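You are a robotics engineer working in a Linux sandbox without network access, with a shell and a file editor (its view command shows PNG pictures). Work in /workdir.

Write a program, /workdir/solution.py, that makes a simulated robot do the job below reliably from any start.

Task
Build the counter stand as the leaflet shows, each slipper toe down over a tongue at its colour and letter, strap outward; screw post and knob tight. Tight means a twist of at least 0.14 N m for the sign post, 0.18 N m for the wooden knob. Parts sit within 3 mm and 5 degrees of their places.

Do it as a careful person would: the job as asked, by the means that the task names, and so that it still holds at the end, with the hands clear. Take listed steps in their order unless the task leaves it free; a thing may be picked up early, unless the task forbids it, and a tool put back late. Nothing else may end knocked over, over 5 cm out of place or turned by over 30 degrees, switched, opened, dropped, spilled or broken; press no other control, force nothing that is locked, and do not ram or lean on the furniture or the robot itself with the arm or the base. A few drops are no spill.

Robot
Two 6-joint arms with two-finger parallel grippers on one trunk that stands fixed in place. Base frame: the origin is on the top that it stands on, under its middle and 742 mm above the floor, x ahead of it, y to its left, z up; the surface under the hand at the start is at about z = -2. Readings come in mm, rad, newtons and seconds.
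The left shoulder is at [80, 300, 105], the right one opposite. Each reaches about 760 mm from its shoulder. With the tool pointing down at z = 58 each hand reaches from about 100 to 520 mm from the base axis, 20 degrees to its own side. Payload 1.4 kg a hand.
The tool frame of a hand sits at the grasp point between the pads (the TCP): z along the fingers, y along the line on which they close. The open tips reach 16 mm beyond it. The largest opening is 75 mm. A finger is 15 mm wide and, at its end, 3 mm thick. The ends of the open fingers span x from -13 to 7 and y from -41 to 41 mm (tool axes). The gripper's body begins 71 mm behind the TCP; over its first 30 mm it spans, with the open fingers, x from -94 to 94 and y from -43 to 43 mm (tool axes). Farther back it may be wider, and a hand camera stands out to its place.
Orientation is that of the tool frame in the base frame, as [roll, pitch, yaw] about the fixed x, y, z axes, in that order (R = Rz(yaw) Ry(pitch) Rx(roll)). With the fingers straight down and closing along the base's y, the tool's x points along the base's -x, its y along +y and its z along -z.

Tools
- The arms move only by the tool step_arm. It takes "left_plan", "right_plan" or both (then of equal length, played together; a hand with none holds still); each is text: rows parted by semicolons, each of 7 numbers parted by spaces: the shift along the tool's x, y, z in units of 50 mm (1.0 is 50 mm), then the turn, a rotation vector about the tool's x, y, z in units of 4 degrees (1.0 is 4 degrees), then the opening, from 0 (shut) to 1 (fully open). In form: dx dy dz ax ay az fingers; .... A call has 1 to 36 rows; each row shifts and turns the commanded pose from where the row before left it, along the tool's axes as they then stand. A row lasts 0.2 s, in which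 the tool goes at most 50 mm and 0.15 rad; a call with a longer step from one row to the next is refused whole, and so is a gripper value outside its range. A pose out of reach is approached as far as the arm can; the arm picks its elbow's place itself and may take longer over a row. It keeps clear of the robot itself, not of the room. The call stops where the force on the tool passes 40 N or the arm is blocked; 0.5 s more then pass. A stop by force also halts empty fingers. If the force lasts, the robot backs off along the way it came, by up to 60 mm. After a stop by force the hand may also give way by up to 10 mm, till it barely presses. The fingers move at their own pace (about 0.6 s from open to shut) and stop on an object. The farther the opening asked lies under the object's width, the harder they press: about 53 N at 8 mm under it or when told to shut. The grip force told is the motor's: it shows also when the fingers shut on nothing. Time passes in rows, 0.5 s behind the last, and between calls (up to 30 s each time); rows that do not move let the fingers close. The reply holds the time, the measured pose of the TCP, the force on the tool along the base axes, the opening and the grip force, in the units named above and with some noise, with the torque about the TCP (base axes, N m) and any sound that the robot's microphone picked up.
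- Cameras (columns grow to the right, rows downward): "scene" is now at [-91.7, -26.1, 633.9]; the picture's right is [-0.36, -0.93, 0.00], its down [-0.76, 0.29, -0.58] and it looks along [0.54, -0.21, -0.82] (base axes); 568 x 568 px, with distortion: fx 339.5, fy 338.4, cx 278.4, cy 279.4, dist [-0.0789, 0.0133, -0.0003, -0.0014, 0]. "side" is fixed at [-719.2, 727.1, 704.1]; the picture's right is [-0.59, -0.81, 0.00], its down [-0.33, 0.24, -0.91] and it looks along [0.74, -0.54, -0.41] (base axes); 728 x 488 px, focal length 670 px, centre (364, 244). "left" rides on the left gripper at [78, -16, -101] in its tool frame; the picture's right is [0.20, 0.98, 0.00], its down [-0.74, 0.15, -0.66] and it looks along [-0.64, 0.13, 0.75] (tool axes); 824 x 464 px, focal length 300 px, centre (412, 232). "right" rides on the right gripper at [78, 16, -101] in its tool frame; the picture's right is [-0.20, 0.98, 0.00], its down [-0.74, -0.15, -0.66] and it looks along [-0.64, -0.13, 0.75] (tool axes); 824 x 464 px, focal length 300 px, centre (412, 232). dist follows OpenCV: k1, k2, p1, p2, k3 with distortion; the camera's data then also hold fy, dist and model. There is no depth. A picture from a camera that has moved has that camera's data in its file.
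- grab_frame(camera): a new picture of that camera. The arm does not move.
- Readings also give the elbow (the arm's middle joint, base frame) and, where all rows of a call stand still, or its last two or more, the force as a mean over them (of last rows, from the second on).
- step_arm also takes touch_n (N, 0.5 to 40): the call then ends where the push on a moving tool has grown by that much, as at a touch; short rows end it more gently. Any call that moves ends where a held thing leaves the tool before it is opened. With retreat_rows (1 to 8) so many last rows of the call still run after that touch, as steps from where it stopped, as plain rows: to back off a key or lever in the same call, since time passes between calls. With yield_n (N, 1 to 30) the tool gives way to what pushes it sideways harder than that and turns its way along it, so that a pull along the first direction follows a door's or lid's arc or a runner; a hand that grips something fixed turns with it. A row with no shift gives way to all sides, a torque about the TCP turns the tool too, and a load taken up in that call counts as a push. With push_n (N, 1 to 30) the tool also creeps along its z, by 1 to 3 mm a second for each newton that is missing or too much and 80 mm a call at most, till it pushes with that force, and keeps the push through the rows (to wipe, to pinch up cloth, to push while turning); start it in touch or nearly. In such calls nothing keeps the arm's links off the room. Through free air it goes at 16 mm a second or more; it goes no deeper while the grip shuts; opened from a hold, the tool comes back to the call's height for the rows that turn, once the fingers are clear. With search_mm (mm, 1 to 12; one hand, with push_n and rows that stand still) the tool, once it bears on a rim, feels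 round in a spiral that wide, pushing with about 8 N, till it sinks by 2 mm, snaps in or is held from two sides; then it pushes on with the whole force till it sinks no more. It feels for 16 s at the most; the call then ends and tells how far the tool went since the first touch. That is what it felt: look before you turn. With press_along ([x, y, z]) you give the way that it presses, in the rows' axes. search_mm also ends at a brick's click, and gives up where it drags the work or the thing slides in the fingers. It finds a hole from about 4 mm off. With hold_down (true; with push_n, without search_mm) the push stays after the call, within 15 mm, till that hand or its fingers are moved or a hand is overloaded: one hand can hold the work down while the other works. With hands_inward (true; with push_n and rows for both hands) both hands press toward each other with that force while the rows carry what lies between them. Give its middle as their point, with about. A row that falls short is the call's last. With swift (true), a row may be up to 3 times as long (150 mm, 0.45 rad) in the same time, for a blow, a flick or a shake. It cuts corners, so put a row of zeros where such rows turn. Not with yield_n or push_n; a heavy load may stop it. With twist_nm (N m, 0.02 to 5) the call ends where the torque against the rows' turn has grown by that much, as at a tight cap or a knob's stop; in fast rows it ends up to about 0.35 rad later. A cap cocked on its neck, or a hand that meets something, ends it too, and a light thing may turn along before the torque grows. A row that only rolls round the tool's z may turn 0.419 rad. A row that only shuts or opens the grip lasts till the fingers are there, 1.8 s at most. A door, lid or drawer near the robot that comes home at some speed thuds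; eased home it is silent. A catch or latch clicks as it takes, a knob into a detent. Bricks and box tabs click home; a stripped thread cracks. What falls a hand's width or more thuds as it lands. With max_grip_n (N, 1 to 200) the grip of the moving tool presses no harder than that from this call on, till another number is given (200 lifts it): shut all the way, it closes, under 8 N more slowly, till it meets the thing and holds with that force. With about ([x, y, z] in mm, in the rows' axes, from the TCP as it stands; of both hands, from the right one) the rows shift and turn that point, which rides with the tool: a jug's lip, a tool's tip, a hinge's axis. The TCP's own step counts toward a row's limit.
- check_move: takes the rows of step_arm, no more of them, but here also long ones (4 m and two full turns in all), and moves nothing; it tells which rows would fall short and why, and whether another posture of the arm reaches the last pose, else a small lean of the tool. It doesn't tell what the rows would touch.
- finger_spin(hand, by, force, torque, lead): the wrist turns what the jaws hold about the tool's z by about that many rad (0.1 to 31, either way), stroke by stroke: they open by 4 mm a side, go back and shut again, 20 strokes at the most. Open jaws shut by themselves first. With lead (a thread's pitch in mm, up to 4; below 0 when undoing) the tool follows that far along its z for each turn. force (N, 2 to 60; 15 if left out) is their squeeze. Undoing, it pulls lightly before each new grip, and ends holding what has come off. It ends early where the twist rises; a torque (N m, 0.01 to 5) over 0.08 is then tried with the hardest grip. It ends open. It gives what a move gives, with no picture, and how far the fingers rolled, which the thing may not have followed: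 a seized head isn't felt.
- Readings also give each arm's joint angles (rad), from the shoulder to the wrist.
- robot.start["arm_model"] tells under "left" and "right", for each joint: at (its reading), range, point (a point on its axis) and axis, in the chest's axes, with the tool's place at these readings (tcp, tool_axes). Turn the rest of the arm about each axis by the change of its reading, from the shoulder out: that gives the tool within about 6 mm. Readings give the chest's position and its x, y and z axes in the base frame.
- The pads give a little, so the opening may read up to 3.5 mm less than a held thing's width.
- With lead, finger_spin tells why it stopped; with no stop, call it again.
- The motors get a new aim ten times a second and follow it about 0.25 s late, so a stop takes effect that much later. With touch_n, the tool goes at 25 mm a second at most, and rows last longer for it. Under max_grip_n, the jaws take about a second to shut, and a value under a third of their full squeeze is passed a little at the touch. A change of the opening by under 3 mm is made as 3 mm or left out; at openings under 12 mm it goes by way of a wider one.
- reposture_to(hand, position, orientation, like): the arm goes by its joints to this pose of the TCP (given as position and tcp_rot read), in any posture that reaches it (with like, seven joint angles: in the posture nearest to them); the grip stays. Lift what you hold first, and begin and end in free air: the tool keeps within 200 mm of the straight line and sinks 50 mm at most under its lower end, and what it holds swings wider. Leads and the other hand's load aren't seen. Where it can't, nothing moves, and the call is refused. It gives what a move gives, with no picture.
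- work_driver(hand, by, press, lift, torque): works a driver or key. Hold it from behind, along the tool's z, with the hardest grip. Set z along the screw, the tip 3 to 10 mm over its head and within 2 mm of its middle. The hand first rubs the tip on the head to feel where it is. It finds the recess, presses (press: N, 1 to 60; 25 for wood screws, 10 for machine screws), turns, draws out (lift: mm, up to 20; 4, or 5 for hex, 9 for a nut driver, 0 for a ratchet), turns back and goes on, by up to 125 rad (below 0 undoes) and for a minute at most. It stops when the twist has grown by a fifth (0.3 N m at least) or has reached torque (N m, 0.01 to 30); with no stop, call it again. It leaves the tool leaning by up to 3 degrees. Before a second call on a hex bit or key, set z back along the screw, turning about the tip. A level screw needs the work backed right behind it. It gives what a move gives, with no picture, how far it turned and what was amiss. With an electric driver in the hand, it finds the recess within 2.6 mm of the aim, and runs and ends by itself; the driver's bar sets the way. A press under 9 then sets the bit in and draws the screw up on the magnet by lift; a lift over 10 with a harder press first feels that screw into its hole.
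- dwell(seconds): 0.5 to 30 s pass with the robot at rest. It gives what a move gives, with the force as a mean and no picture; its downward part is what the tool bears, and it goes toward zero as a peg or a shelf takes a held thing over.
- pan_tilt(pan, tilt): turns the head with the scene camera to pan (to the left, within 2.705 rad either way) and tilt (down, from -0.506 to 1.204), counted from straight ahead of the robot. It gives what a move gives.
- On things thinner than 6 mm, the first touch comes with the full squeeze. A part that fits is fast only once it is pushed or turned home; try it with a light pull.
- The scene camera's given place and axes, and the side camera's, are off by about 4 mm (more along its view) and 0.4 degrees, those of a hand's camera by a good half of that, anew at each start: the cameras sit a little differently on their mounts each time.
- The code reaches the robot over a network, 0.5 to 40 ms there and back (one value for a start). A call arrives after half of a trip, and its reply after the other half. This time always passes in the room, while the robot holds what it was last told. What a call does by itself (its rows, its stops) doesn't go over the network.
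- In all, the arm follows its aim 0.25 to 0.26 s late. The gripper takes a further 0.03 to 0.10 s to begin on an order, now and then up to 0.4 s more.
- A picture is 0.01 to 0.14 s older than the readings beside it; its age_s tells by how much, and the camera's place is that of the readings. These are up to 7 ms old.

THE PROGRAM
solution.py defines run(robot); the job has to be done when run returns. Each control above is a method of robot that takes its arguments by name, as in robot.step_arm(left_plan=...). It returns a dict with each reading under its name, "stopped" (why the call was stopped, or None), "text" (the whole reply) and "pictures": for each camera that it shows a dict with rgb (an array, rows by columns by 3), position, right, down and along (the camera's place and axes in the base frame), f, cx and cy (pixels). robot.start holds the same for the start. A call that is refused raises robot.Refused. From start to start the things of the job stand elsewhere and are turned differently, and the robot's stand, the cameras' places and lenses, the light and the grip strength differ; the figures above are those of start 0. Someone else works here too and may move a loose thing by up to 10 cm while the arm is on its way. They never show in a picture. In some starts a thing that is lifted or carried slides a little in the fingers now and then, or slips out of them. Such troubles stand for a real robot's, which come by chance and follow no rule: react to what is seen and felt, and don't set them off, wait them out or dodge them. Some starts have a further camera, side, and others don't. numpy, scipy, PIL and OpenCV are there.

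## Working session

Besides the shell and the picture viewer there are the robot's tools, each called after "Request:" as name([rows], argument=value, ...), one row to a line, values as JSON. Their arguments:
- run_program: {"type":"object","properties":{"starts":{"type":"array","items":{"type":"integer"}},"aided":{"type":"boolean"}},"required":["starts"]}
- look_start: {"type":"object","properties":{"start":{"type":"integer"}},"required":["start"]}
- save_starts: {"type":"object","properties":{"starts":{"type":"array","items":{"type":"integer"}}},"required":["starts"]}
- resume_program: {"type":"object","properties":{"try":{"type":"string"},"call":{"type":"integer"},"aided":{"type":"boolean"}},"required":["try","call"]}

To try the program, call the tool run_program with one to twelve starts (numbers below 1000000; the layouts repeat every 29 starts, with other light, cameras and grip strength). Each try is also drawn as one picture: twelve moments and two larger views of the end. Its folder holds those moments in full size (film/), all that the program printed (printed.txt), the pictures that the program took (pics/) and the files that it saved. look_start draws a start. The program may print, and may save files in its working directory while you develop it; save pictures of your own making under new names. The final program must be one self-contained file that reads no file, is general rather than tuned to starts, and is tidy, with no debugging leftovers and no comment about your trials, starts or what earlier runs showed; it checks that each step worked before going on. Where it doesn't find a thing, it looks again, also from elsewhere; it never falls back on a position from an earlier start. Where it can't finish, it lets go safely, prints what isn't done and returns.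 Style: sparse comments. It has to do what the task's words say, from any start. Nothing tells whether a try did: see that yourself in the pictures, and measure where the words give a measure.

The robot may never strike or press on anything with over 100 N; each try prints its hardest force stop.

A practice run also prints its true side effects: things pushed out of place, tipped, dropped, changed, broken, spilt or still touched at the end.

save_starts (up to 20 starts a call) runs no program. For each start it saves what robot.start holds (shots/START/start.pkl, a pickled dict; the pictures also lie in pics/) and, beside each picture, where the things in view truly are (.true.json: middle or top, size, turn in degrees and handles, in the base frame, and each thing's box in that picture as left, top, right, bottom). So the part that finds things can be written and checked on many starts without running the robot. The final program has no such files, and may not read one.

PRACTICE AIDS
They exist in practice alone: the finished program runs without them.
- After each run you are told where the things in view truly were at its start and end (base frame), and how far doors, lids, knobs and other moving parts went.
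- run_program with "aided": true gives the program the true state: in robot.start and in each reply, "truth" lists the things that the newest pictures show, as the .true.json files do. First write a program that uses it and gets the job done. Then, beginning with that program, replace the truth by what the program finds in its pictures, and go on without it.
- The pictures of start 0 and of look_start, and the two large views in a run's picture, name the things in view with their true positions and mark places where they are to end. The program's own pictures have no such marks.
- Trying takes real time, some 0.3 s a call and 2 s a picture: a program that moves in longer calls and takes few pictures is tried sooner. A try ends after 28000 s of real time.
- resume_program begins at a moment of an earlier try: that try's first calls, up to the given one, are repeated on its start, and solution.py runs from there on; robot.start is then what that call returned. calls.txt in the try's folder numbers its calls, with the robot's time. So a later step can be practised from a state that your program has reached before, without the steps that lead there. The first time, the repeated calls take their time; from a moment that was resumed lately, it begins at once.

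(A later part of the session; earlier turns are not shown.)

View /tmp/m.jpg

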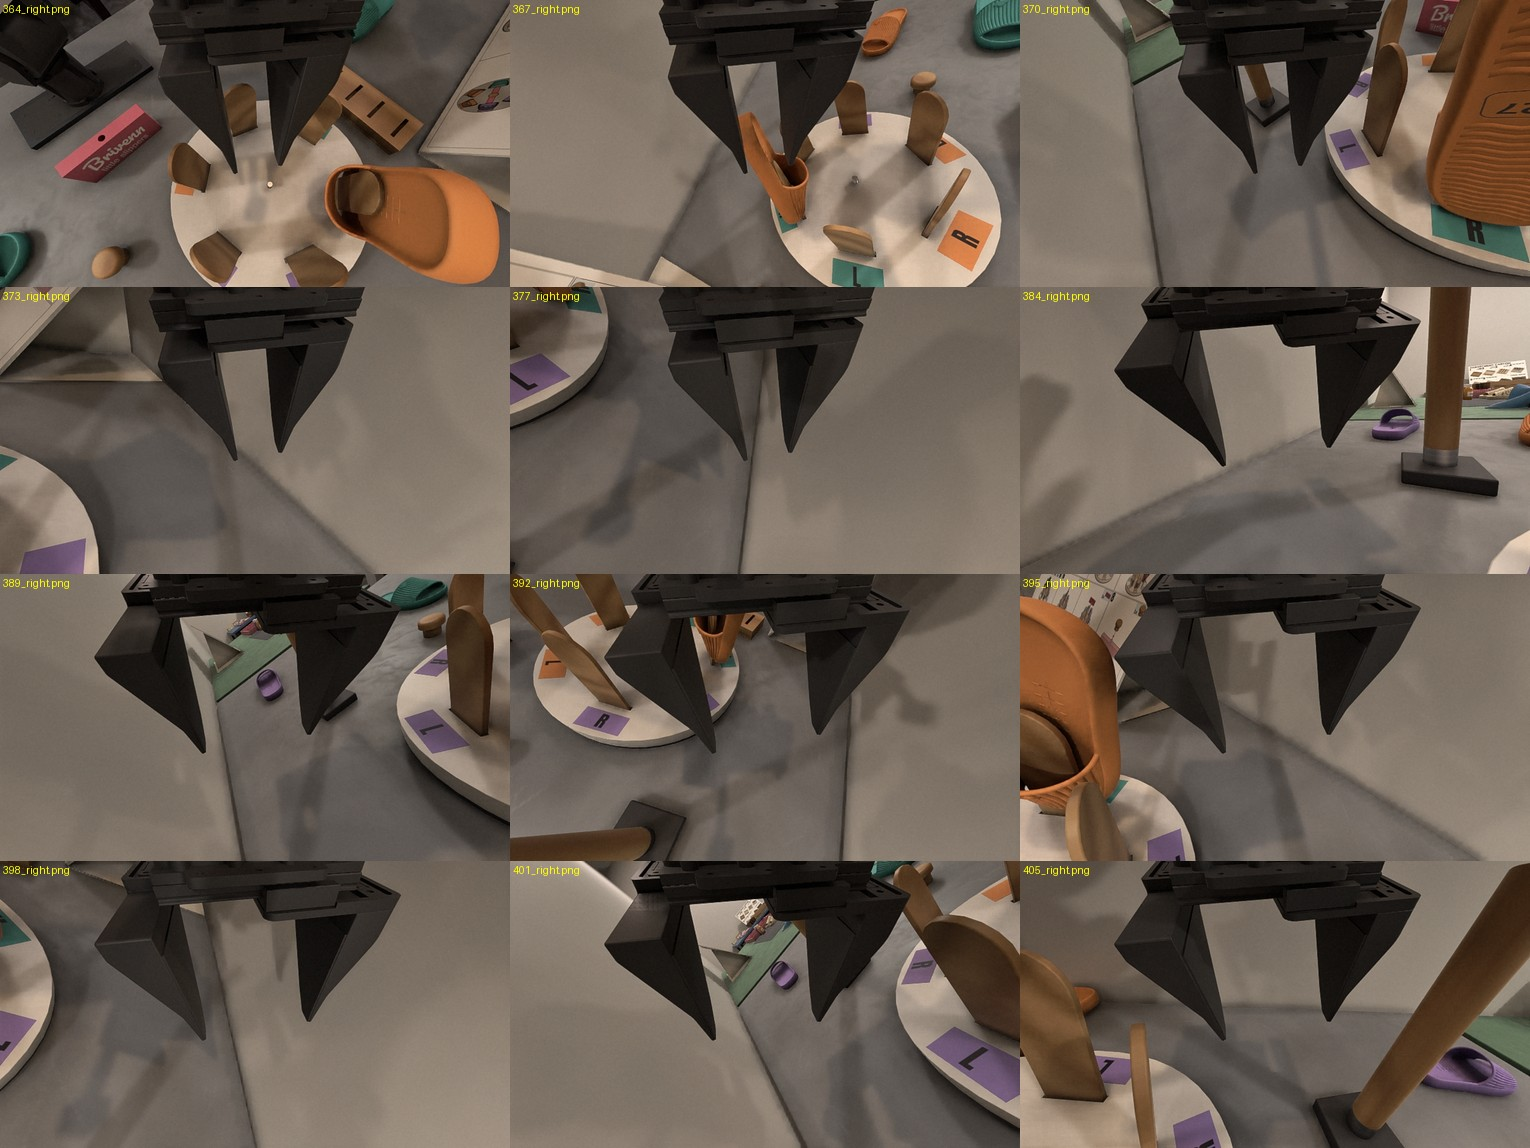

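View /tmp/m2.jpg

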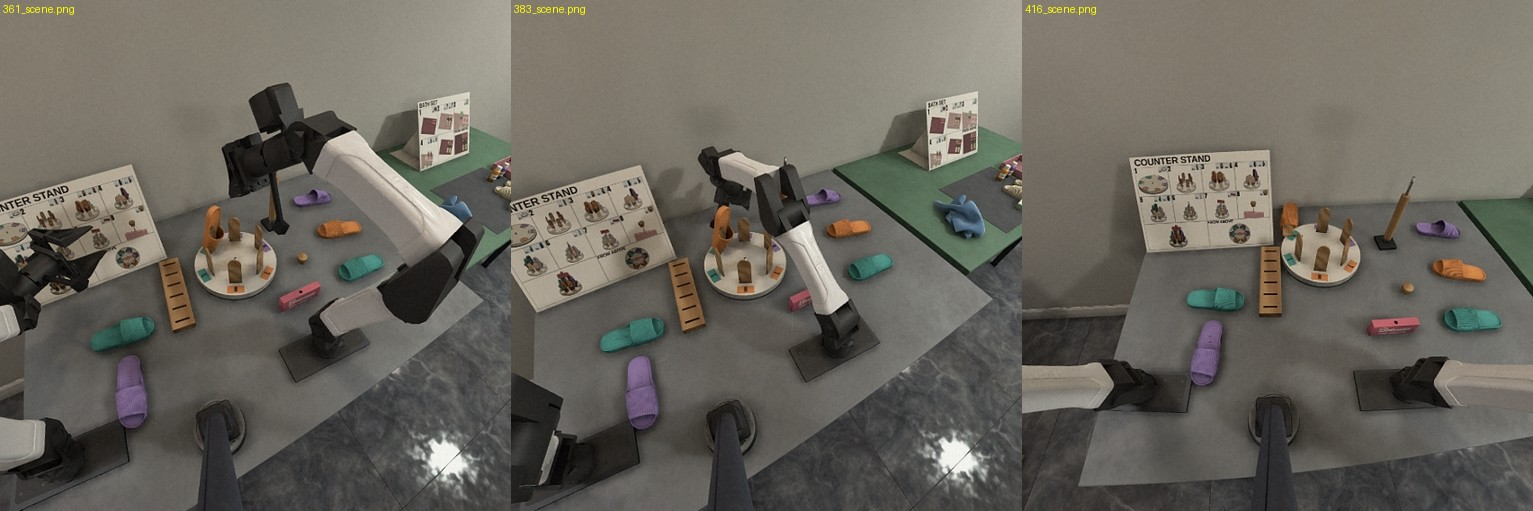

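```bash
cd /workdir/dev; cat job.py
```

```text
# The leaflet's steps.

class Job(Carrier):
    def __init__(self, rig):
        super().__init__(rig)
        self.tongues, self.slippers = {}, {}

    def stand(self, k=0, r=0.0, z=0.0, turn=0.0):
        return self.rig.cal.base() @ pose(rz((60 * k + turn) * DEG), polar(60 * k * DEG) * r + z * UP)

    def hover(self, thing, goals, lo, hi, target=None):
        """Hold the thing over one of the goals with both cameras on it; lo and hi bound the part of it that matters."""
        third = (hi[2] - lo[2]) / 3 * UP
        points = np.vstack([corners(lo, hi), corners(lo + third, hi - third)])
        for attempt in range(4):
            goal, way = self.bring(thing, goals)
            arm, backdrops = thing.hand, len(self.rig.backdrops)
            low = goal.T @ inv(thing.grip)
            q = arm.chain.ik(np.array([shifted(low, goal.rise * UP), low, backed(low, way, 50)]))[0]
            self.travel(arm, q[0])
            self.watch(arm, at(thing.place, points), [thing.name, target and target.name], q)
            if target:
                self.rig.loosen(target, np.multiply(target.play[0], [0.6, 0.6, 0.1, 0.6, 0.4, 0.4]), target.play[1])
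            self.check_held(thing, beside=target)
            if attempt < 2 and len(self.rig.backdrops) > backdrops:
                continue
            if self.place_costs(arm, thing, inv(thing.grip)[None], np.array([thing.width]), [goal], 2)[0][0, 0] < 20:
                return goal, way
        raise Trouble("the %s keeps shifting in the fingers" % thing.name)

    def move(self, thing, poses, pace):
        thing.hand.trace([T @ inv(thing.grip) for T in poses], pace)

    def mount(self, thing, T):
        """Measure where a part has come to rest on the stand."""
        thing.T, thing.mounted, thing.lost = T, True, False
        self.rig.loosen(thing, *thing.play)
        if not self.rig.observe(self.rig.arms, thing)[0] and not self.measure(thing, *thing.play):
            thing.mounted, thing.lost, thing.home = False, True, None
            raise Trouble("the %s did not stay in its place" % thing.name)
        note("MOUNTED", thing.name, untwist(inv(T) @ thing.T) * [1, 1, 1, 57, 57, 57])

    def set_tongue(self, k):
        goals = [self.goal(self.stand(k, SLOT_R, -17, turn), 38) for turn in (90, -90)]
        rack = self.rig.things["rack"]
        if k not in self.tongues or self.tongues[k] in rack.seats:
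            self.tongues[k] = min(rack.seats, key=lambda tongue: self.pick_costs(tongue, goals)[0].min())
        if not self.tongues[k].mounted:
            self.insert(self.tongues[k], goals)
        self.rig.free_slots.remove(k)

    def insert(self, tongue, goals):
        for attempt in range(10):
            if attempt % 2 == 0:
                goal, way = self.hover(tongue, goals, [-18, 0, -18], [18, 0, 50])
                arm, tongue.home = tongue.hand, shifted(goal.T, -5 * UP)
            mouth = shifted(goal.T, 17 * UP)
            self.move(tongue, [shifted(mouth, 9 * UP)], 5)
            arm.learn()
            self.check_held(tongue, STEADY)
            self.slot_in(tongue, shifted(goal.T, 17 * UP), attempt)
            note("slot", attempt, offset(tongue, mouth))
            if offset(tongue, mouth)[2] < -6 and abs(offset(tongue, mouth)[0]) < 4 + attempt / 2:
                self.move(tongue, [shifted(mouth, -22 * UP)], 3)
                if offset(tongue, mouth)[2] < -13:
                    break
            arm.line(shifted(arm.T, (8 - offset(tongue, mouth)[2]) * UP), 4)
            if attempt % 2:
                self.shun(arm.other, tongue)
        else:
            raise Trouble("the %s does not go into its slot" % tongue.name)
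        self.release(tongue, way)
        self.mount(tongue, shifted(goal.T, -5 * UP))

    def feel(self, thing, way, sides, attempt, within):
        """Lead the thing by way(side, size), a list of poses with the force to bear at each, as far as there is room."""
        arm = thing.hand
        space = arm.space(hand_balls(arm.gap))

        def fits(stages):
            q, room = arm.chain.ik(np.array([T for T, _ in stages]) @ inv(thing.grip))
            return room.min() > 0 and space.clearance(q, 10).min() > 4

        for size in (1, 0.6, 0.25, 0):
            options = [way(side, size) for side in sides if not size or fits(way(side, size))]
            if options:
                poses, forces = zip(*options[attempt % len(options)])
                note("feel", size, len(options))
                self.move(thing, [shifted(poses[0], 4 * UP)], 7)
                trim = arm.settle(poses[0] @ inv(thing.grip), within, thing.grip[:3, 3], 4)
                return arm.trace([T @ inv(thing.grip) for T in poses[1:]], 2.2, forces[1:], thing.grip[:3, 3], trim)

    def slot_in(self, tongue, mouth, attempt):
        """Drag one corner across the slot till it drops in, slide it to the slot's end and set the tongue upright."""
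        stages = ((-5, -2.3, 4, 8, 10, 0, 0, 0), (-5, -2.3, 0, 8, 10, 0, 0, 0), (-5, -2.3, -1, 8, 10, 0, 0, 1),
                  (-4, 0, -2, 8, 8, 0, 2, 1), (0, 0, -4, 8, 0, 2, 0.5, 1), (0, 0, -5, 0, 0, 1.5, 0, 1.5),
                  (0, 0, -11, 0, 0, 0, 0, 1.5))

        def way(side, size):
            u, v = side
            corner = np.array([18 * u, 2 * v, 0])
            return [(mouth @ pose(ry(tilt * u * size * DEG) @ rx(-lean * v * size * DEG), corner + [x * u, y * v, z])
                     @ pose(p=-corner), mouth[:3, :3] @ np.multiply(force, [u * size, v * size, -1]))
                    for x, y, z, tilt, lean, *force in stages]

        self.feel(tongue, way, ((1, 1), (-1, -1), (1, -1), (-1, 1)), attempt, 2)

    def set_slipper(self, k):
        if k not in self.slippers:
            colour = PLACES[k][0]
            pair = [t for t in self.rig.things.values() if isinstance(t, Slipper) and t.colour == colour]
            for slipper, side in zip(sorted(pair, key=lambda t: t.rightness), "LR"):
                self.slippers[PLACES.index((colour, side))] = slipper
                slipper.rightness = 99 if side == "R" else -99
                slipper.wear(side)
        if not self.slippers[k].mounted:
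            self.hang(self.slippers[k], k)
        for _ in range(3):
            if abs(self.askew(k)) < 5 or not self.straighten(k):
                break

    def hanging(self, k, height, sideways=0.0, outward=0.0):
        """The axes of a slipper over tongue k, at its toe, when it leans toward its little toe and outward."""
        lean = rx(sideways * DEG * (1 if PLACES[k][1] == "R" else -1)) @ ry(outward * DEG)
        return self.stand(k, SLOT_R, height) @ pose(lean @ axes([1, 0, 0], -UP))

    def hang(self, slipper, k):
        tongue = self.tongues[k]
        goals = [self.goal(self.hanging(k, early) @ pose(p=[0, -82, -20]), 114 - early, early / 10)
                 for early in (0, 15, 30, 45, 57)]
        goal, way = self.hover(slipper, goals, [-25, 20, 10], [25, 125, 25], tongue)
        arm = slipper.hand
        if slipper.width > 30 and arm.gap < 0.8 * slipper.width:
            arm.grip(5.5)

        def over(height, gap, *lean):
            tip = at(tongue.T, [0, 0, 122]) - self.stand(k, SLOT_R, 100)[:3, 3]
            toe = shifted(self.hanging(k, height, *lean), tip * np.clip(height / 70, 0, 1))
            return toe @ pose(p=-at(slipper.strain, [0, 82, gap]))

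        slipper.home = self.poised(k)
        for attempt in range(5):
            self.move(slipper, [over(110, 25)], 4)
            arm.learn()
            self.check_held(slipper, STEADY, tongue)
            self.move(slipper, [over(103, 25 + attempt), over(91, 25 + attempt), over(83, 18.5 - attempt), over(58, 19.5)], 2.5)
            note("threading", offset(slipper, over(58, 19.5)), arm.force)
            self.check_held(slipper, STEADY, tongue)
            miss = at(inv(over(58, 19.5)), at(slipper.place, [0, 57, 20])) - [0, 57, 20]
            note("threaded", miss)
            if miss[1] > -8 and abs(miss[2]) < 7:
                break
            arm.line(shifted(arm.T, (50 + miss[1]) * UP), 5)
        else:
            raise Trouble("the %s does not go over its tongue" % slipper.name)
        self.move(slipper, [over((172 - goal.rise) / 2, 20)], 4)
        self.poise(slipper, k, way, 112 - goal.rise)

    def poised(self, k, height=0.0, share=1.0, sideways=0.0):
        """Balanced on its toe and leaning lightly on the tongue, a slipper does not tip sideways."""
        return self.hanging(k, height, sideways - 1.4, 4.2 * share) @ pose(p=[0, -82, -18.5])

    def poise(self, slipper, k, way, height, sideways=0.0):
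        ends = np.array([self.poised(k, height, share, sideways) for share in (1, 0.7, 0.4, 0)])
        costs = price(slipper.hand, slipper, ends @ inv(slipper.grip), np.full(len(ends), slipper.width), 0, 2)[0]
        end = ends[np.argmax(np.r_[np.isfinite(costs[:-1]), True])]
        self.move(slipper, [shifted(end, 4 * UP), end], 3)
        note("lowered", slipper.width, slipper.hand.gap, lie(self, k, slipper.place))
        self.release(slipper, way)
        self.mount(slipper, self.poised(k))
        note("REST", k, lie(self, k, slipper.T), " true", truek(self, k))

    def askew(self, k):
        """How far the slipper has tipped toward its little toe."""
        return at(inv(self.poised(k)) @ self.slippers[k].T, [0, 0, 15])[0] * (1 if PLACES[k][1] == "R" else -1)

    def tipped(self, k):
        return self.slippers[k].T[2, 2] > 4 * DEG or not -6.5 < self.askew(k) < 9.5

    def straighten(self, k):
        """Take the slipper by its heel and poise it anew; tells whether a hand can get there."""
        slipper = self.slippers[k]
        heel = (slipper.grasps[:, 1, 3] < -10) & (slipper.costs < 1)
        grasps, widths = slipper.grasps[heel], slipper.widths[heel]
        choice = self.regrasp(slipper, [slipper.T, self.poised(k, 4), self.poised(k, -2)], grasps, widths, 2.0 * (widths < 30))
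        if choice:
            arm, g, (way, *_, back) = choice
            note("RETAKE", arm.name, slipper.trim, widths[g], self.askew(k))
            self.mount(slipper, slipper.T)
            if self.close_on(arm, slipper.T @ grasps[g], way, widths[g], slipper):
                self.attach(slipper, arm, widths[g], slipper.T)
                self.check_held(slipper)
                self.poise(slipper, k, back, -2, slipper.trim)
                if abs(self.askew(k)) > 5:
                    slipper.trim -= 1.4 * np.sign(self.askew(k))
        return bool(choice)

    def fingertip(self, thing, path):
        """The arm, its poses and the corner of its shut fingers best suited to follow a path over the top of the thing."""
        n, options = 15000, []
        R = Rot.from_euler("ZYZ", self.rig.rng.uniform([0, 115, 0], [360, 180, 360], (n, 3)) * DEG).as_matrix()
        tips, W = FINGERTIPS[(R[:, 2] @ FINGERTIPS.T).argmin(1)], np.tile(np.eye(4), (len(path), n, 1, 1))
        W[..., :3, :3], W[..., :3, 3] = R, path[:, None] - np.einsum("nij,nj->ni", R, tips)
        for arm in self.rig.arms:
            (q, room), space = arm.chain.ik(W), arm.space(hand_balls(0, 14), [thing.name], True)
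            clear = np.where((room.min(0) > 0.03) & (tips[:, 2] > 0), 25.0, 0)
            for postures in q:
                if clear.max() > 8:
                    clear[clear > 8] = np.minimum(clear[clear > 8], space.clearance(postures[clear > 8], 25))
            options += [(25 / (clear[i] - 5) + 0.2 / (room[:, i].min() + 0.03) + 2 * R[i, 2, 2], arm, W[:, i], tips[i])
                        for i in np.flatnonzero(clear > 8)]
        return min(options, key=lambda option: option[0], default=())[1:]

    def steer(self, k):
        """Lead the heel past the middle with a fingertip on top of it, so that the tongue pries the toe back, and return."""
        slipper, across, toe = self.slippers[k], self.stand(k)[:3, 1], [0, 80, 10]
        crept = 0.45 * ((at(slipper.T, toe) - at(self.poised(k), toe)) @ across) * across
        start, end = at(slipper.T, slipper.heel), at(self.poised(k, -1, 1.5), slipper.heel) + crept
        for share in (1, 0.5, 0):
            past = at(self.poised(k, -1, 1, -8 * share * np.sign(self.askew(k))), slipper.heel) + (1 - share) * crept
            choice = self.fingertip(slipper, np.array([start + 16 * UP, start, past, end, end + 16 * UP]))
            if choice:
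                break
        else:
            return False
        arm, W, tip = choice
        note("ROCK", k, arm.name, share, W[0, :3, 2], tip, crept @ across)
        self.set_jaws(arm, 0)
        with suppress(Blocked):
            self.travel(arm, arm.chain.ik(W[0])[0])
            self.rig.sight_base(arm.look())
            arm.trace(W[[0, 1, 1]], 4, np.outer([0, 0, -2], UP), tip)
            arm.trace(W[1:3], 5, np.outer([-2, -2], UP), tip)
            arm.trace([arm.T, shifted(W[3], (past - at(arm.T, tip)) * [0.7, 0.7, 0])], 5, np.outer([-2, -2], UP), tip)
            self.rig.robot.grab_frame(camera="scene")  # DEV
            note("  led", self.stand(k)[:3, :3].T @ (at(arm.T, tip) - end), truek(self, k))
            arm.line(shifted(arm.T, 20 * UP), 4)
            self.rig.robot.grab_frame(camera="scene")  # DEV
            note("  left", truek(self, k))
            slipper.T = shifted(self.poised(k), crept)
            self.withdraw(arm)
            return True

    def find_lean(self, k):
        slipper = self.slippers[k]
        for view in self.views_of(slipper, 3, 170):
            fits = [self.rig.fit(slipper, view, self.poised(k, -2, *lean), variance(*slipper.play), 8)
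                    for lean in ((1.5, -8), (1.5, 0), (1.5, 10), (-1, 0), (-3, 0))]
            fit = max(fits, key=lambda fit: fit.met)
            note("lean?", k, fit.met, fit.share, lie(self, k, fit.T), " true", truek(self, k))
            if fit.met > 60 and fit.share > 0.75:
                slipper.T = fit.T
                return
        self.mount(slipper, slipper.T)

    def straighten_all(self):
        """Work on the post jogs the base, and a slipper that tips sideways tilts its tongue in the slot."""
        for k in range(6):
            if not self.slippers[k].mounted:
                self.hang(self.slippers[k], k)
        for k in range(6):
            self.find_lean(k)
        for _ in range(5):
            moved = [k for k in filter(self.tipped, range(6)) if self.straighten(k) or self.steer(k)]
            for k in sorted({(k + step) % 6 for k in moved for step in (-1, 0, 1)}):
                self.find_lean(k)
            if not moved:
                break
        for k in filter(self.tipped, range(6)):
            print("The slipper at %s %s still leans." % PLACES[k])

    def regrasp(self, thing, stages, grasps, widths, costs):
        """Bring up the hand best suited to lead a mounted thing through the stages; gives it, its grasp and its ways."""
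        prices = np.array([[price(arm, thing, T @ grasps, widths, 0) for T in stages] for arm in self.rig.arms])
        total = prices[:, :, 0].sum(1) + costs
        for _ in range(4):
< truncated lines 277-290 >
...ing, goal, top, depth, target=None):
        """Tip the hole in the thing's underside onto the pin that ends top above the goal, then set the thing upright."""
        stages = ((1.5, 3, 8, 0, 0), (1.5, -1, 8, 0, 0), (1.5, -2, 8, 0, 0.5), (0, -2, 8, 1.3, 0.5), (0, -3, 0, 0.6, 1),
                  (0, -6, 0, 0, 0.5))

        def way(side, size):
            aside = 0.75 * np.sqrt(max(attempt - 1, 0)) * polar(2.4 * attempt)
            if not target:
                # The foot of a long part is least sure along the way that it can swing between the pads.
                along = unit(cross(thing.hand.T[:3, 1], UP))
                aside, size = aside + 1.4 * (aside @ along) * along, 0.35 * size
            tip, D = shifted(goal.T, top * UP + aside), rz(side * DEG)
            return [(tip @ pose(D @ ry(tilt * size * DEG) @ D.T, D @ [x * size, 0, z]),
                     tip[:3, :3] @ D @ [-pull * size, 0, -push]) for x, z, tilt, pull, push in stages]

        for attempt in range(12):
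            self.move(thing, [shifted(goal.T, (top + 8) * UP)], 4)
            thing.hand.learn()
            self.check_held(thing, STEADY, target)
            self.feel(thing, way, (0, 180, 90, 270), attempt, 0.8)
            note("seat", attempt, offset(thing, goal.T) - top * UP, thing.hand.force)
            if offset(thing, goal.T)[2] < top - depth + 0.5:
                self.check_held(thing, STEADY, target)
                note("seated?", offset(thing, goal.T) - top * UP)
                if offset(thing, goal.T)[2] < top - depth and np.hypot(*offset(thing, goal.T)[:2]) < 1.2 * depth:
                    return
        self.shun(thing.hand.other, thing)
        raise Trouble("the %s does not go onto its pin" % thing.name)

    def arc(self, arm, thing, A, G, gap, widest=True):
        """The widest or the nearest range of turns about the axis of A through which the arm can carry the grasp G."""
        angles = np.arange(-360, 361, 6) * DEG
        turns = np.tile(np.eye(4), (len(angles), 1, 1))
        turns[:, :3, :3] = spin(2, angles)
        q, room = arm.chain.ik(A @ turns @ G)
        ok = room > (0.12 if widest else 0.03)
        if ok.any():
            ok[ok] = arm.space(hand_balls(gap, 9), [thing.name], True).clearance(q[ok], 14) > (12 if widest else 9)
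        runs, count = ndimage.label(ok)
        spans = [angles[runs == k + 1] for k in range(count)]
        span = max(spans, key=lambda a: len(a) if widest else -np.abs(a).min(), default=[0.0])
        return span[-1], span[0]

    def swing(self, arm, A, G, to, pace=0.135, **options):
        """Carry the grasp round the axis of A to that angle; tells why it stopped, and the angle reached."""
        def angle():
            return arm.turned + wrap(heading((inv(A) @ arm.T @ inv(G))[:3, 0]) - arm.turned)

        start = angle()
        shares = eased(abs(to - start), pace, 5 if options else 2)
        stop = arm.through([A @ pose(rz(start + (to - start) * s)) @ G for s in shares], **options)
        arm.turned = (start + to) / 2
        arm.turned = angle()
        return stop, arm.turned

    def make_room(self, arm, A, G, hi, lo):
        self.give_way(arm, arm.chain.ik(np.array([A @ pose(rz(a)) @ G for a in np.linspace(hi, lo, 12)]))[0], 30)

    def goals(self, thing):
        if isinstance(thing, Sign):
            return [self.goal(self.stand(z=192, turn=a), 76, 0 if a % 180 == 0 else 1.5) for a in range(0, 360, 30)]
        z = 6 if isinstance(thing, Post) else 248
        return [self.goal(self.stand(z=z, turn=a), 22, twist=70 * DEG) for a in range(0, 360, 15)]

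    def start_thread(self, thing, depth, target=None):
        """Set the thing on its threaded pin, which enters it by depth, and turn it till it holds."""
        low, high = (-110, 28) if target else (-10, 110)
        goal, way = self.hover(thing, self.goals(thing), [-13, -13, low], [13, 13, high], target)
        arm = thing.hand
        for _ in range(4):
            self.seat(thing, goal, depth, 0.55 * depth, target)
            A, G = shifted(goal.T, -2 * UP), inv(thing.grip)
            lo = max(self.arc(arm, thing, shifted(goal.T, z * UP), G, thing.width + 12, False)[1] for z in (0, 8))
            lo = min(lo, -24 * DEG)
            self.make_room(arm, A, G, 0, lo)
            arm.turned, thing.mounted = 0, True
            self.swing(arm, A, G, lo, 0.1)
            before = offset(thing, goal.T)[2]
            note("swung")
            arm.line(shifted(arm.T, 6.5 * UP), 2)
            thing.mounted = offset(thing, goal.T)[2] - before < 3
            note("thread", lo / DEG, before, offset(thing, goal.T)[2] - before, arm.force)
            if thing.mounted:
                arm.anchor()
                arm.let_go()
                arm.jaws(thing.width + 18)
                thing.T = shifted(goal.T, -0.5 * UP)
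                self.rig.cal.shake_base(1)
                self.swing(arm, goal.T, G, 0)
                return self.withdraw(arm, way)
            self.swing(arm, shifted(goal.T, (depth + 4) * UP), G, 0, 0.1)
        raise Trouble("the thread of the %s does not catch" % thing.name)

    def wrench(self, thing, A, height):
        """The arm and grasp with the longest stroke round the thing, that stroke, and the angle and way to come in at.
        A deep grasp is preferred, since it bears more torque."""
        options, width = [], thing.widths[0]
        for arm, depth, (G, _, _) in product(self.rig.arms, (9, 4), fan([0, 0, height], [0, 1, 0], -UP, thing.swings, width)):
            G = G @ pose(p=depth * UP)
            hi, lo = self.arc(arm, thing, A, G, width + 18)
            angles = np.linspace(hi, lo, 9)
            cost, ways = price(arm, thing, np.array([A @ pose(rz(a)) @ G for a in angles]), np.full(9, width + 8), 0)
            k = cost.argmin()
            options.append((cost[k] / 20 + (lo - hi) * (0.55 + depth / 20), arm, G, hi, lo, angles[k], ways[k]))
        best = min(options, key=lambda option: option[0])
        if best[0] > -20 * DEG:
            raise Trouble("no room to turn the %s" % thing.name)
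        return best[1:]

    def screw(self, thing, home, height, torque):
        """Run the thing down in quick strokes, tighten it slowly, and try whether it then stands the torque."""
        rig, gap = self.rig, thing.widths[0] + 18
        start = at(inv(self.stand()), thing.T[:3, 3])[2]
        arm, G, hi, lo, entry, way = self.wrench(thing, self.stand(z=home + 1), height)
        note("SCREW", arm.name, G[:3, 2], G[2, 0], hi / DEG, lo / DEG, entry / DEG, start)
        A = self.stand(z=start)
        self.make_room(arm, A, G, hi, lo)
        self.set_jaws(arm, gap)
        arm.turned = entry
        self.approach(arm, A @ pose(rz(entry)) @ G, way)
        rig.loosen(thing, *thing.play)
        rig.observe([arm], thing)
        arm.line(self.stand(z=start) @ pose(rz(entry)) @ G, 10)

        def stroke(length, pace, limit):
            self.swing(arm, A, G, hi)
            arm.learn()
            arm.grip(200, 2)
            if abs(arm.gap - thing.widths[0]) > 6:
                raise Trouble("the fingers miss the %s" % thing.name)
            stop, reached = self.swing(arm, A, G, max(hi - length, lo), pace, twist_nm=limit)
            note("stroke", turns, limit, stop and stop[:17], (hi - reached) / DEG, arm.gap, arm.torque, arm.force)
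            arm.jaws(gap)
            return "torque" in (stop or ""), hi - reached

        turns, tight = 0.0, False
        while not tight and turns < 10:
            A = self.stand(z=max(home, start - 1.25 * turns))
            stopped, angle = stroke(np.pi, 0.135, torque + 0.03)
            turns += max(angle, 1) / (2 * np.pi)
            if stopped:
                for limit in (torque + 0.14, torque + 0.14, torque + 0.05):
                    stopped, angle = stroke(30 * DEG, 0.03, limit)
                tight = stopped and angle < 12 * DEG
        self.swing(arm, A, G, entry)
        self.withdraw(arm, way)
        rig.cal.shake_base(2)
        self.mount(thing, self.stand(z=home))
        if not tight or at(inv(self.stand()), thing.T[:3, 3])[2] > home + 2.5:
            raise Trouble("the %s does not get tight" % thing.name)

    def thread_sign(self, sign, post):
        goal, way = self.hover(sign, self.goals(sign), [-40, -10, -110], [40, 10, 50], post)
        sign.home = shifted(goal.T, -2 * UP)
        self.seat(sign, goal, 59, 3.5, post)
        for _ in range(8):
            z = offset(sign, goal.T)[2]
            note("sign down", offset(sign, goal.T), sign.hand.force)
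            if z < 2:
                break
            rocking = [goal.T @ pose(rot(polar(a) * 1.5 * DEG * (a < 6)), max(z - 3.5 * a, -2) * UP)
                       for a in np.arange(1, 5) * np.pi / 2]
            self.move(sign, rocking, 3)
        self.release(sign, way)
        self.mount(sign, shifted(goal.T, -2 * UP))

    def skew(self, sign):
        return wrap(2 * heading((inv(self.stand()) @ sign.T)[:3, 0])) / 2

    def align_sign(self, sign, short=DEG):
        """Turn the sign to a little short of its place, since tightening the knob takes it along."""
        rig, slack = self.rig, 0.0
        for allowed in np.linspace(1.5, 3.2, 7) * DEG:
            off = self.skew(sign) - short
            note("sign off", off / DEG, slack / DEG)
            if abs(off) < allowed:
                return
            off += np.sign(off) * slack
            for share in (1, 0.5, 0.25):
                stages = [sign.T @ pose(rz(-off * share * s)) for s in (0, 0.5, 1)]
                choice = self.regrasp(sign, stages, sign.grasps, sign.widths, np.where(sign.widths > 30, np.inf, sign.costs))
                if choice:
                    break
            else:
                break
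            arm, g, (way, _, back) = choice
            rig.observe([arm], sign)
            A, G = sign.T, sign.grasps[g]
            if self.close_on(arm, A @ G, way, 20, sign):
                arm.turned = 0
                sign.T = A @ pose(rz(self.swing(arm, A, G, -off * share, 0.06)[1]))
                arm.jaws(opening(20))
                self.withdraw(arm, back)
            self.mount(sign, sign.T)
            slack = np.clip(abs(off * share) - apart(A, sign.T)[1], 0, 6 * DEG)
        raise Trouble("the sign is not square to its place")

    def move_aside(self, thing):
        for _ in range(4):
            if thing.hand:
                self.put_down(thing, self.goals(thing))
            self.make_sure(thing)
            if self.prospect(thing, thing.T, [thing.costs] * 2) < MAKESHIFT + 5:
                return
            self.take(thing, self.goals(thing))

    def clear_way(self):
        """Move the sign and the knob now if the slippers on the stand would keep the hands from them."""
        for thing in (self.rig.things[name] for name in ("sign", "knob")):
            self.attempt(self.move_aside, (thing,))
            if thing.hand:
                self.put_down(thing)

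    def set_post(self):
        post = self.rig.things["post"]
        if not post.mounted:
            self.start_thread(post, 6)
        self.screw(post, 0, 174, 0.14)

    def set_sign(self):
        sign = self.rig.things["sign"]
        if not sign.mounted:
            self.thread_sign(sign, self.rig.things["post"])
        self.align_sign(sign)

    def set_knob(self):
        knob, sign = self.rig.things["knob"], self.rig.things["sign"]
        if not knob.mounted:
            self.start_thread(knob, 3, sign)
        for attempt in range(3):
            if attempt:
                self.align_sign(sign, np.clip(-0.6 * self.skew(sign), 0, 3 * DEG))
            self.screw(knob, 240, 21, 0.18)
            self.mount(sign, sign.T)
            if abs(self.skew(sign)) < (3.2 + 0.5 * attempt) * DEG:
                return
        raise Trouble("the sign turns with the knob")

    def check_sign(self):
        sign = self.rig.things["sign"]
        self.mount(sign, sign.T)
        note("SIGN AT END", self.skew(sign) / DEG)
        if abs(self.skew(sign)) > 4.5 * DEG:
            self.set_knob()

    def steps(self):
        yield "looking over the table", self.survey, ()
        for k in sorted(range(6), key=lambda k: -self.stand(k, SLOT_R)[0, 3]):
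            yield "the tongue at %s %s" % PLACES[k], self.set_tongue, (k,)
        yield "making room round the stand", self.clear_way, ()
        for k in sorted(range(6), key=lambda k: ((k // 2 + 1) % 3, -self.stand(k, SLOT_R)[0, 3])):
            yield "the slipper at %s %s" % PLACES[k], self.set_slipper, (k,)
        yield "the post", self.set_post, ()
        yield "the sign", self.set_sign, ()
        yield "the knob", self.set_knob, ()
        yield "setting the slippers straight", self.straighten_all, ()
        yield "a last look at the sign", self.check_sign, ()

    def recover(self):
        """Free the hands, and see where a part that has left them has got to."""
        for arm in self.rig.arms:
            if arm.held and arm.held.mounted:
                arm.let_go()
            self.get_clear(arm)
        for thing in self.loose():
            if thing.lost and thing.source is not None:
                last, source, thing.source = thing.T, thing.source, None
                if thing.home is not None and np.hypot(*(last - thing.home)[:2, 3]) < 15:
                    with suppress(Trouble):
                        self.mount(thing, thing.home)
                elif np.hypot(*(last - source)[:2, 3]) < 15 and not thing.fallen:
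                    thing.T, thing.lost = source, False
                    thing.lost = not self.measure(thing, [2, 2, 1, 1.5, 1.5, 3])
                if thing.lost:
                    below = [*at(last, thing.middle)[:2], self.level(thing, last[:3, 3]) + 20]
                    thing.T, thing.fallen = pose(thing.rests[-1][:3, :3], below) @ pose(p=-thing.middle), True

    def attempt(self, step, arguments):
        for k in range(6):
            try:
                if k:
                    self.recover()
                for arm in self.rig.arms:
                    if k in (2, 4) and arm.held:
                        self.put_down(arm.held)
                return step(*arguments)
            except (Trouble, self.rig.robot.Refused) as trouble:
                note("TROUBLE", trouble)
                reason = str(trouble)
        return reason

    def clear_hands(self):
        with suppress(Trouble, self.rig.robot.Refused):
            self.recover()
        for arm in sorted(self.rig.arms, key=lambda arm: not arm.held):
            with suppress(Trouble, self.rig.robot.Refused):
                if arm.held:
                    self.put_down(arm.held)
                arm.park()


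def run(robot):
    job, reason = Job(Rig(robot)), None
    for name, step, arguments in job.steps():
        reason = reason or job.attempt(step, arguments)
        if reason:
            print("Not done:", name)
    job.clear_hands()
    print("Stopped: " + reason if reason else "The stand is built.")
```

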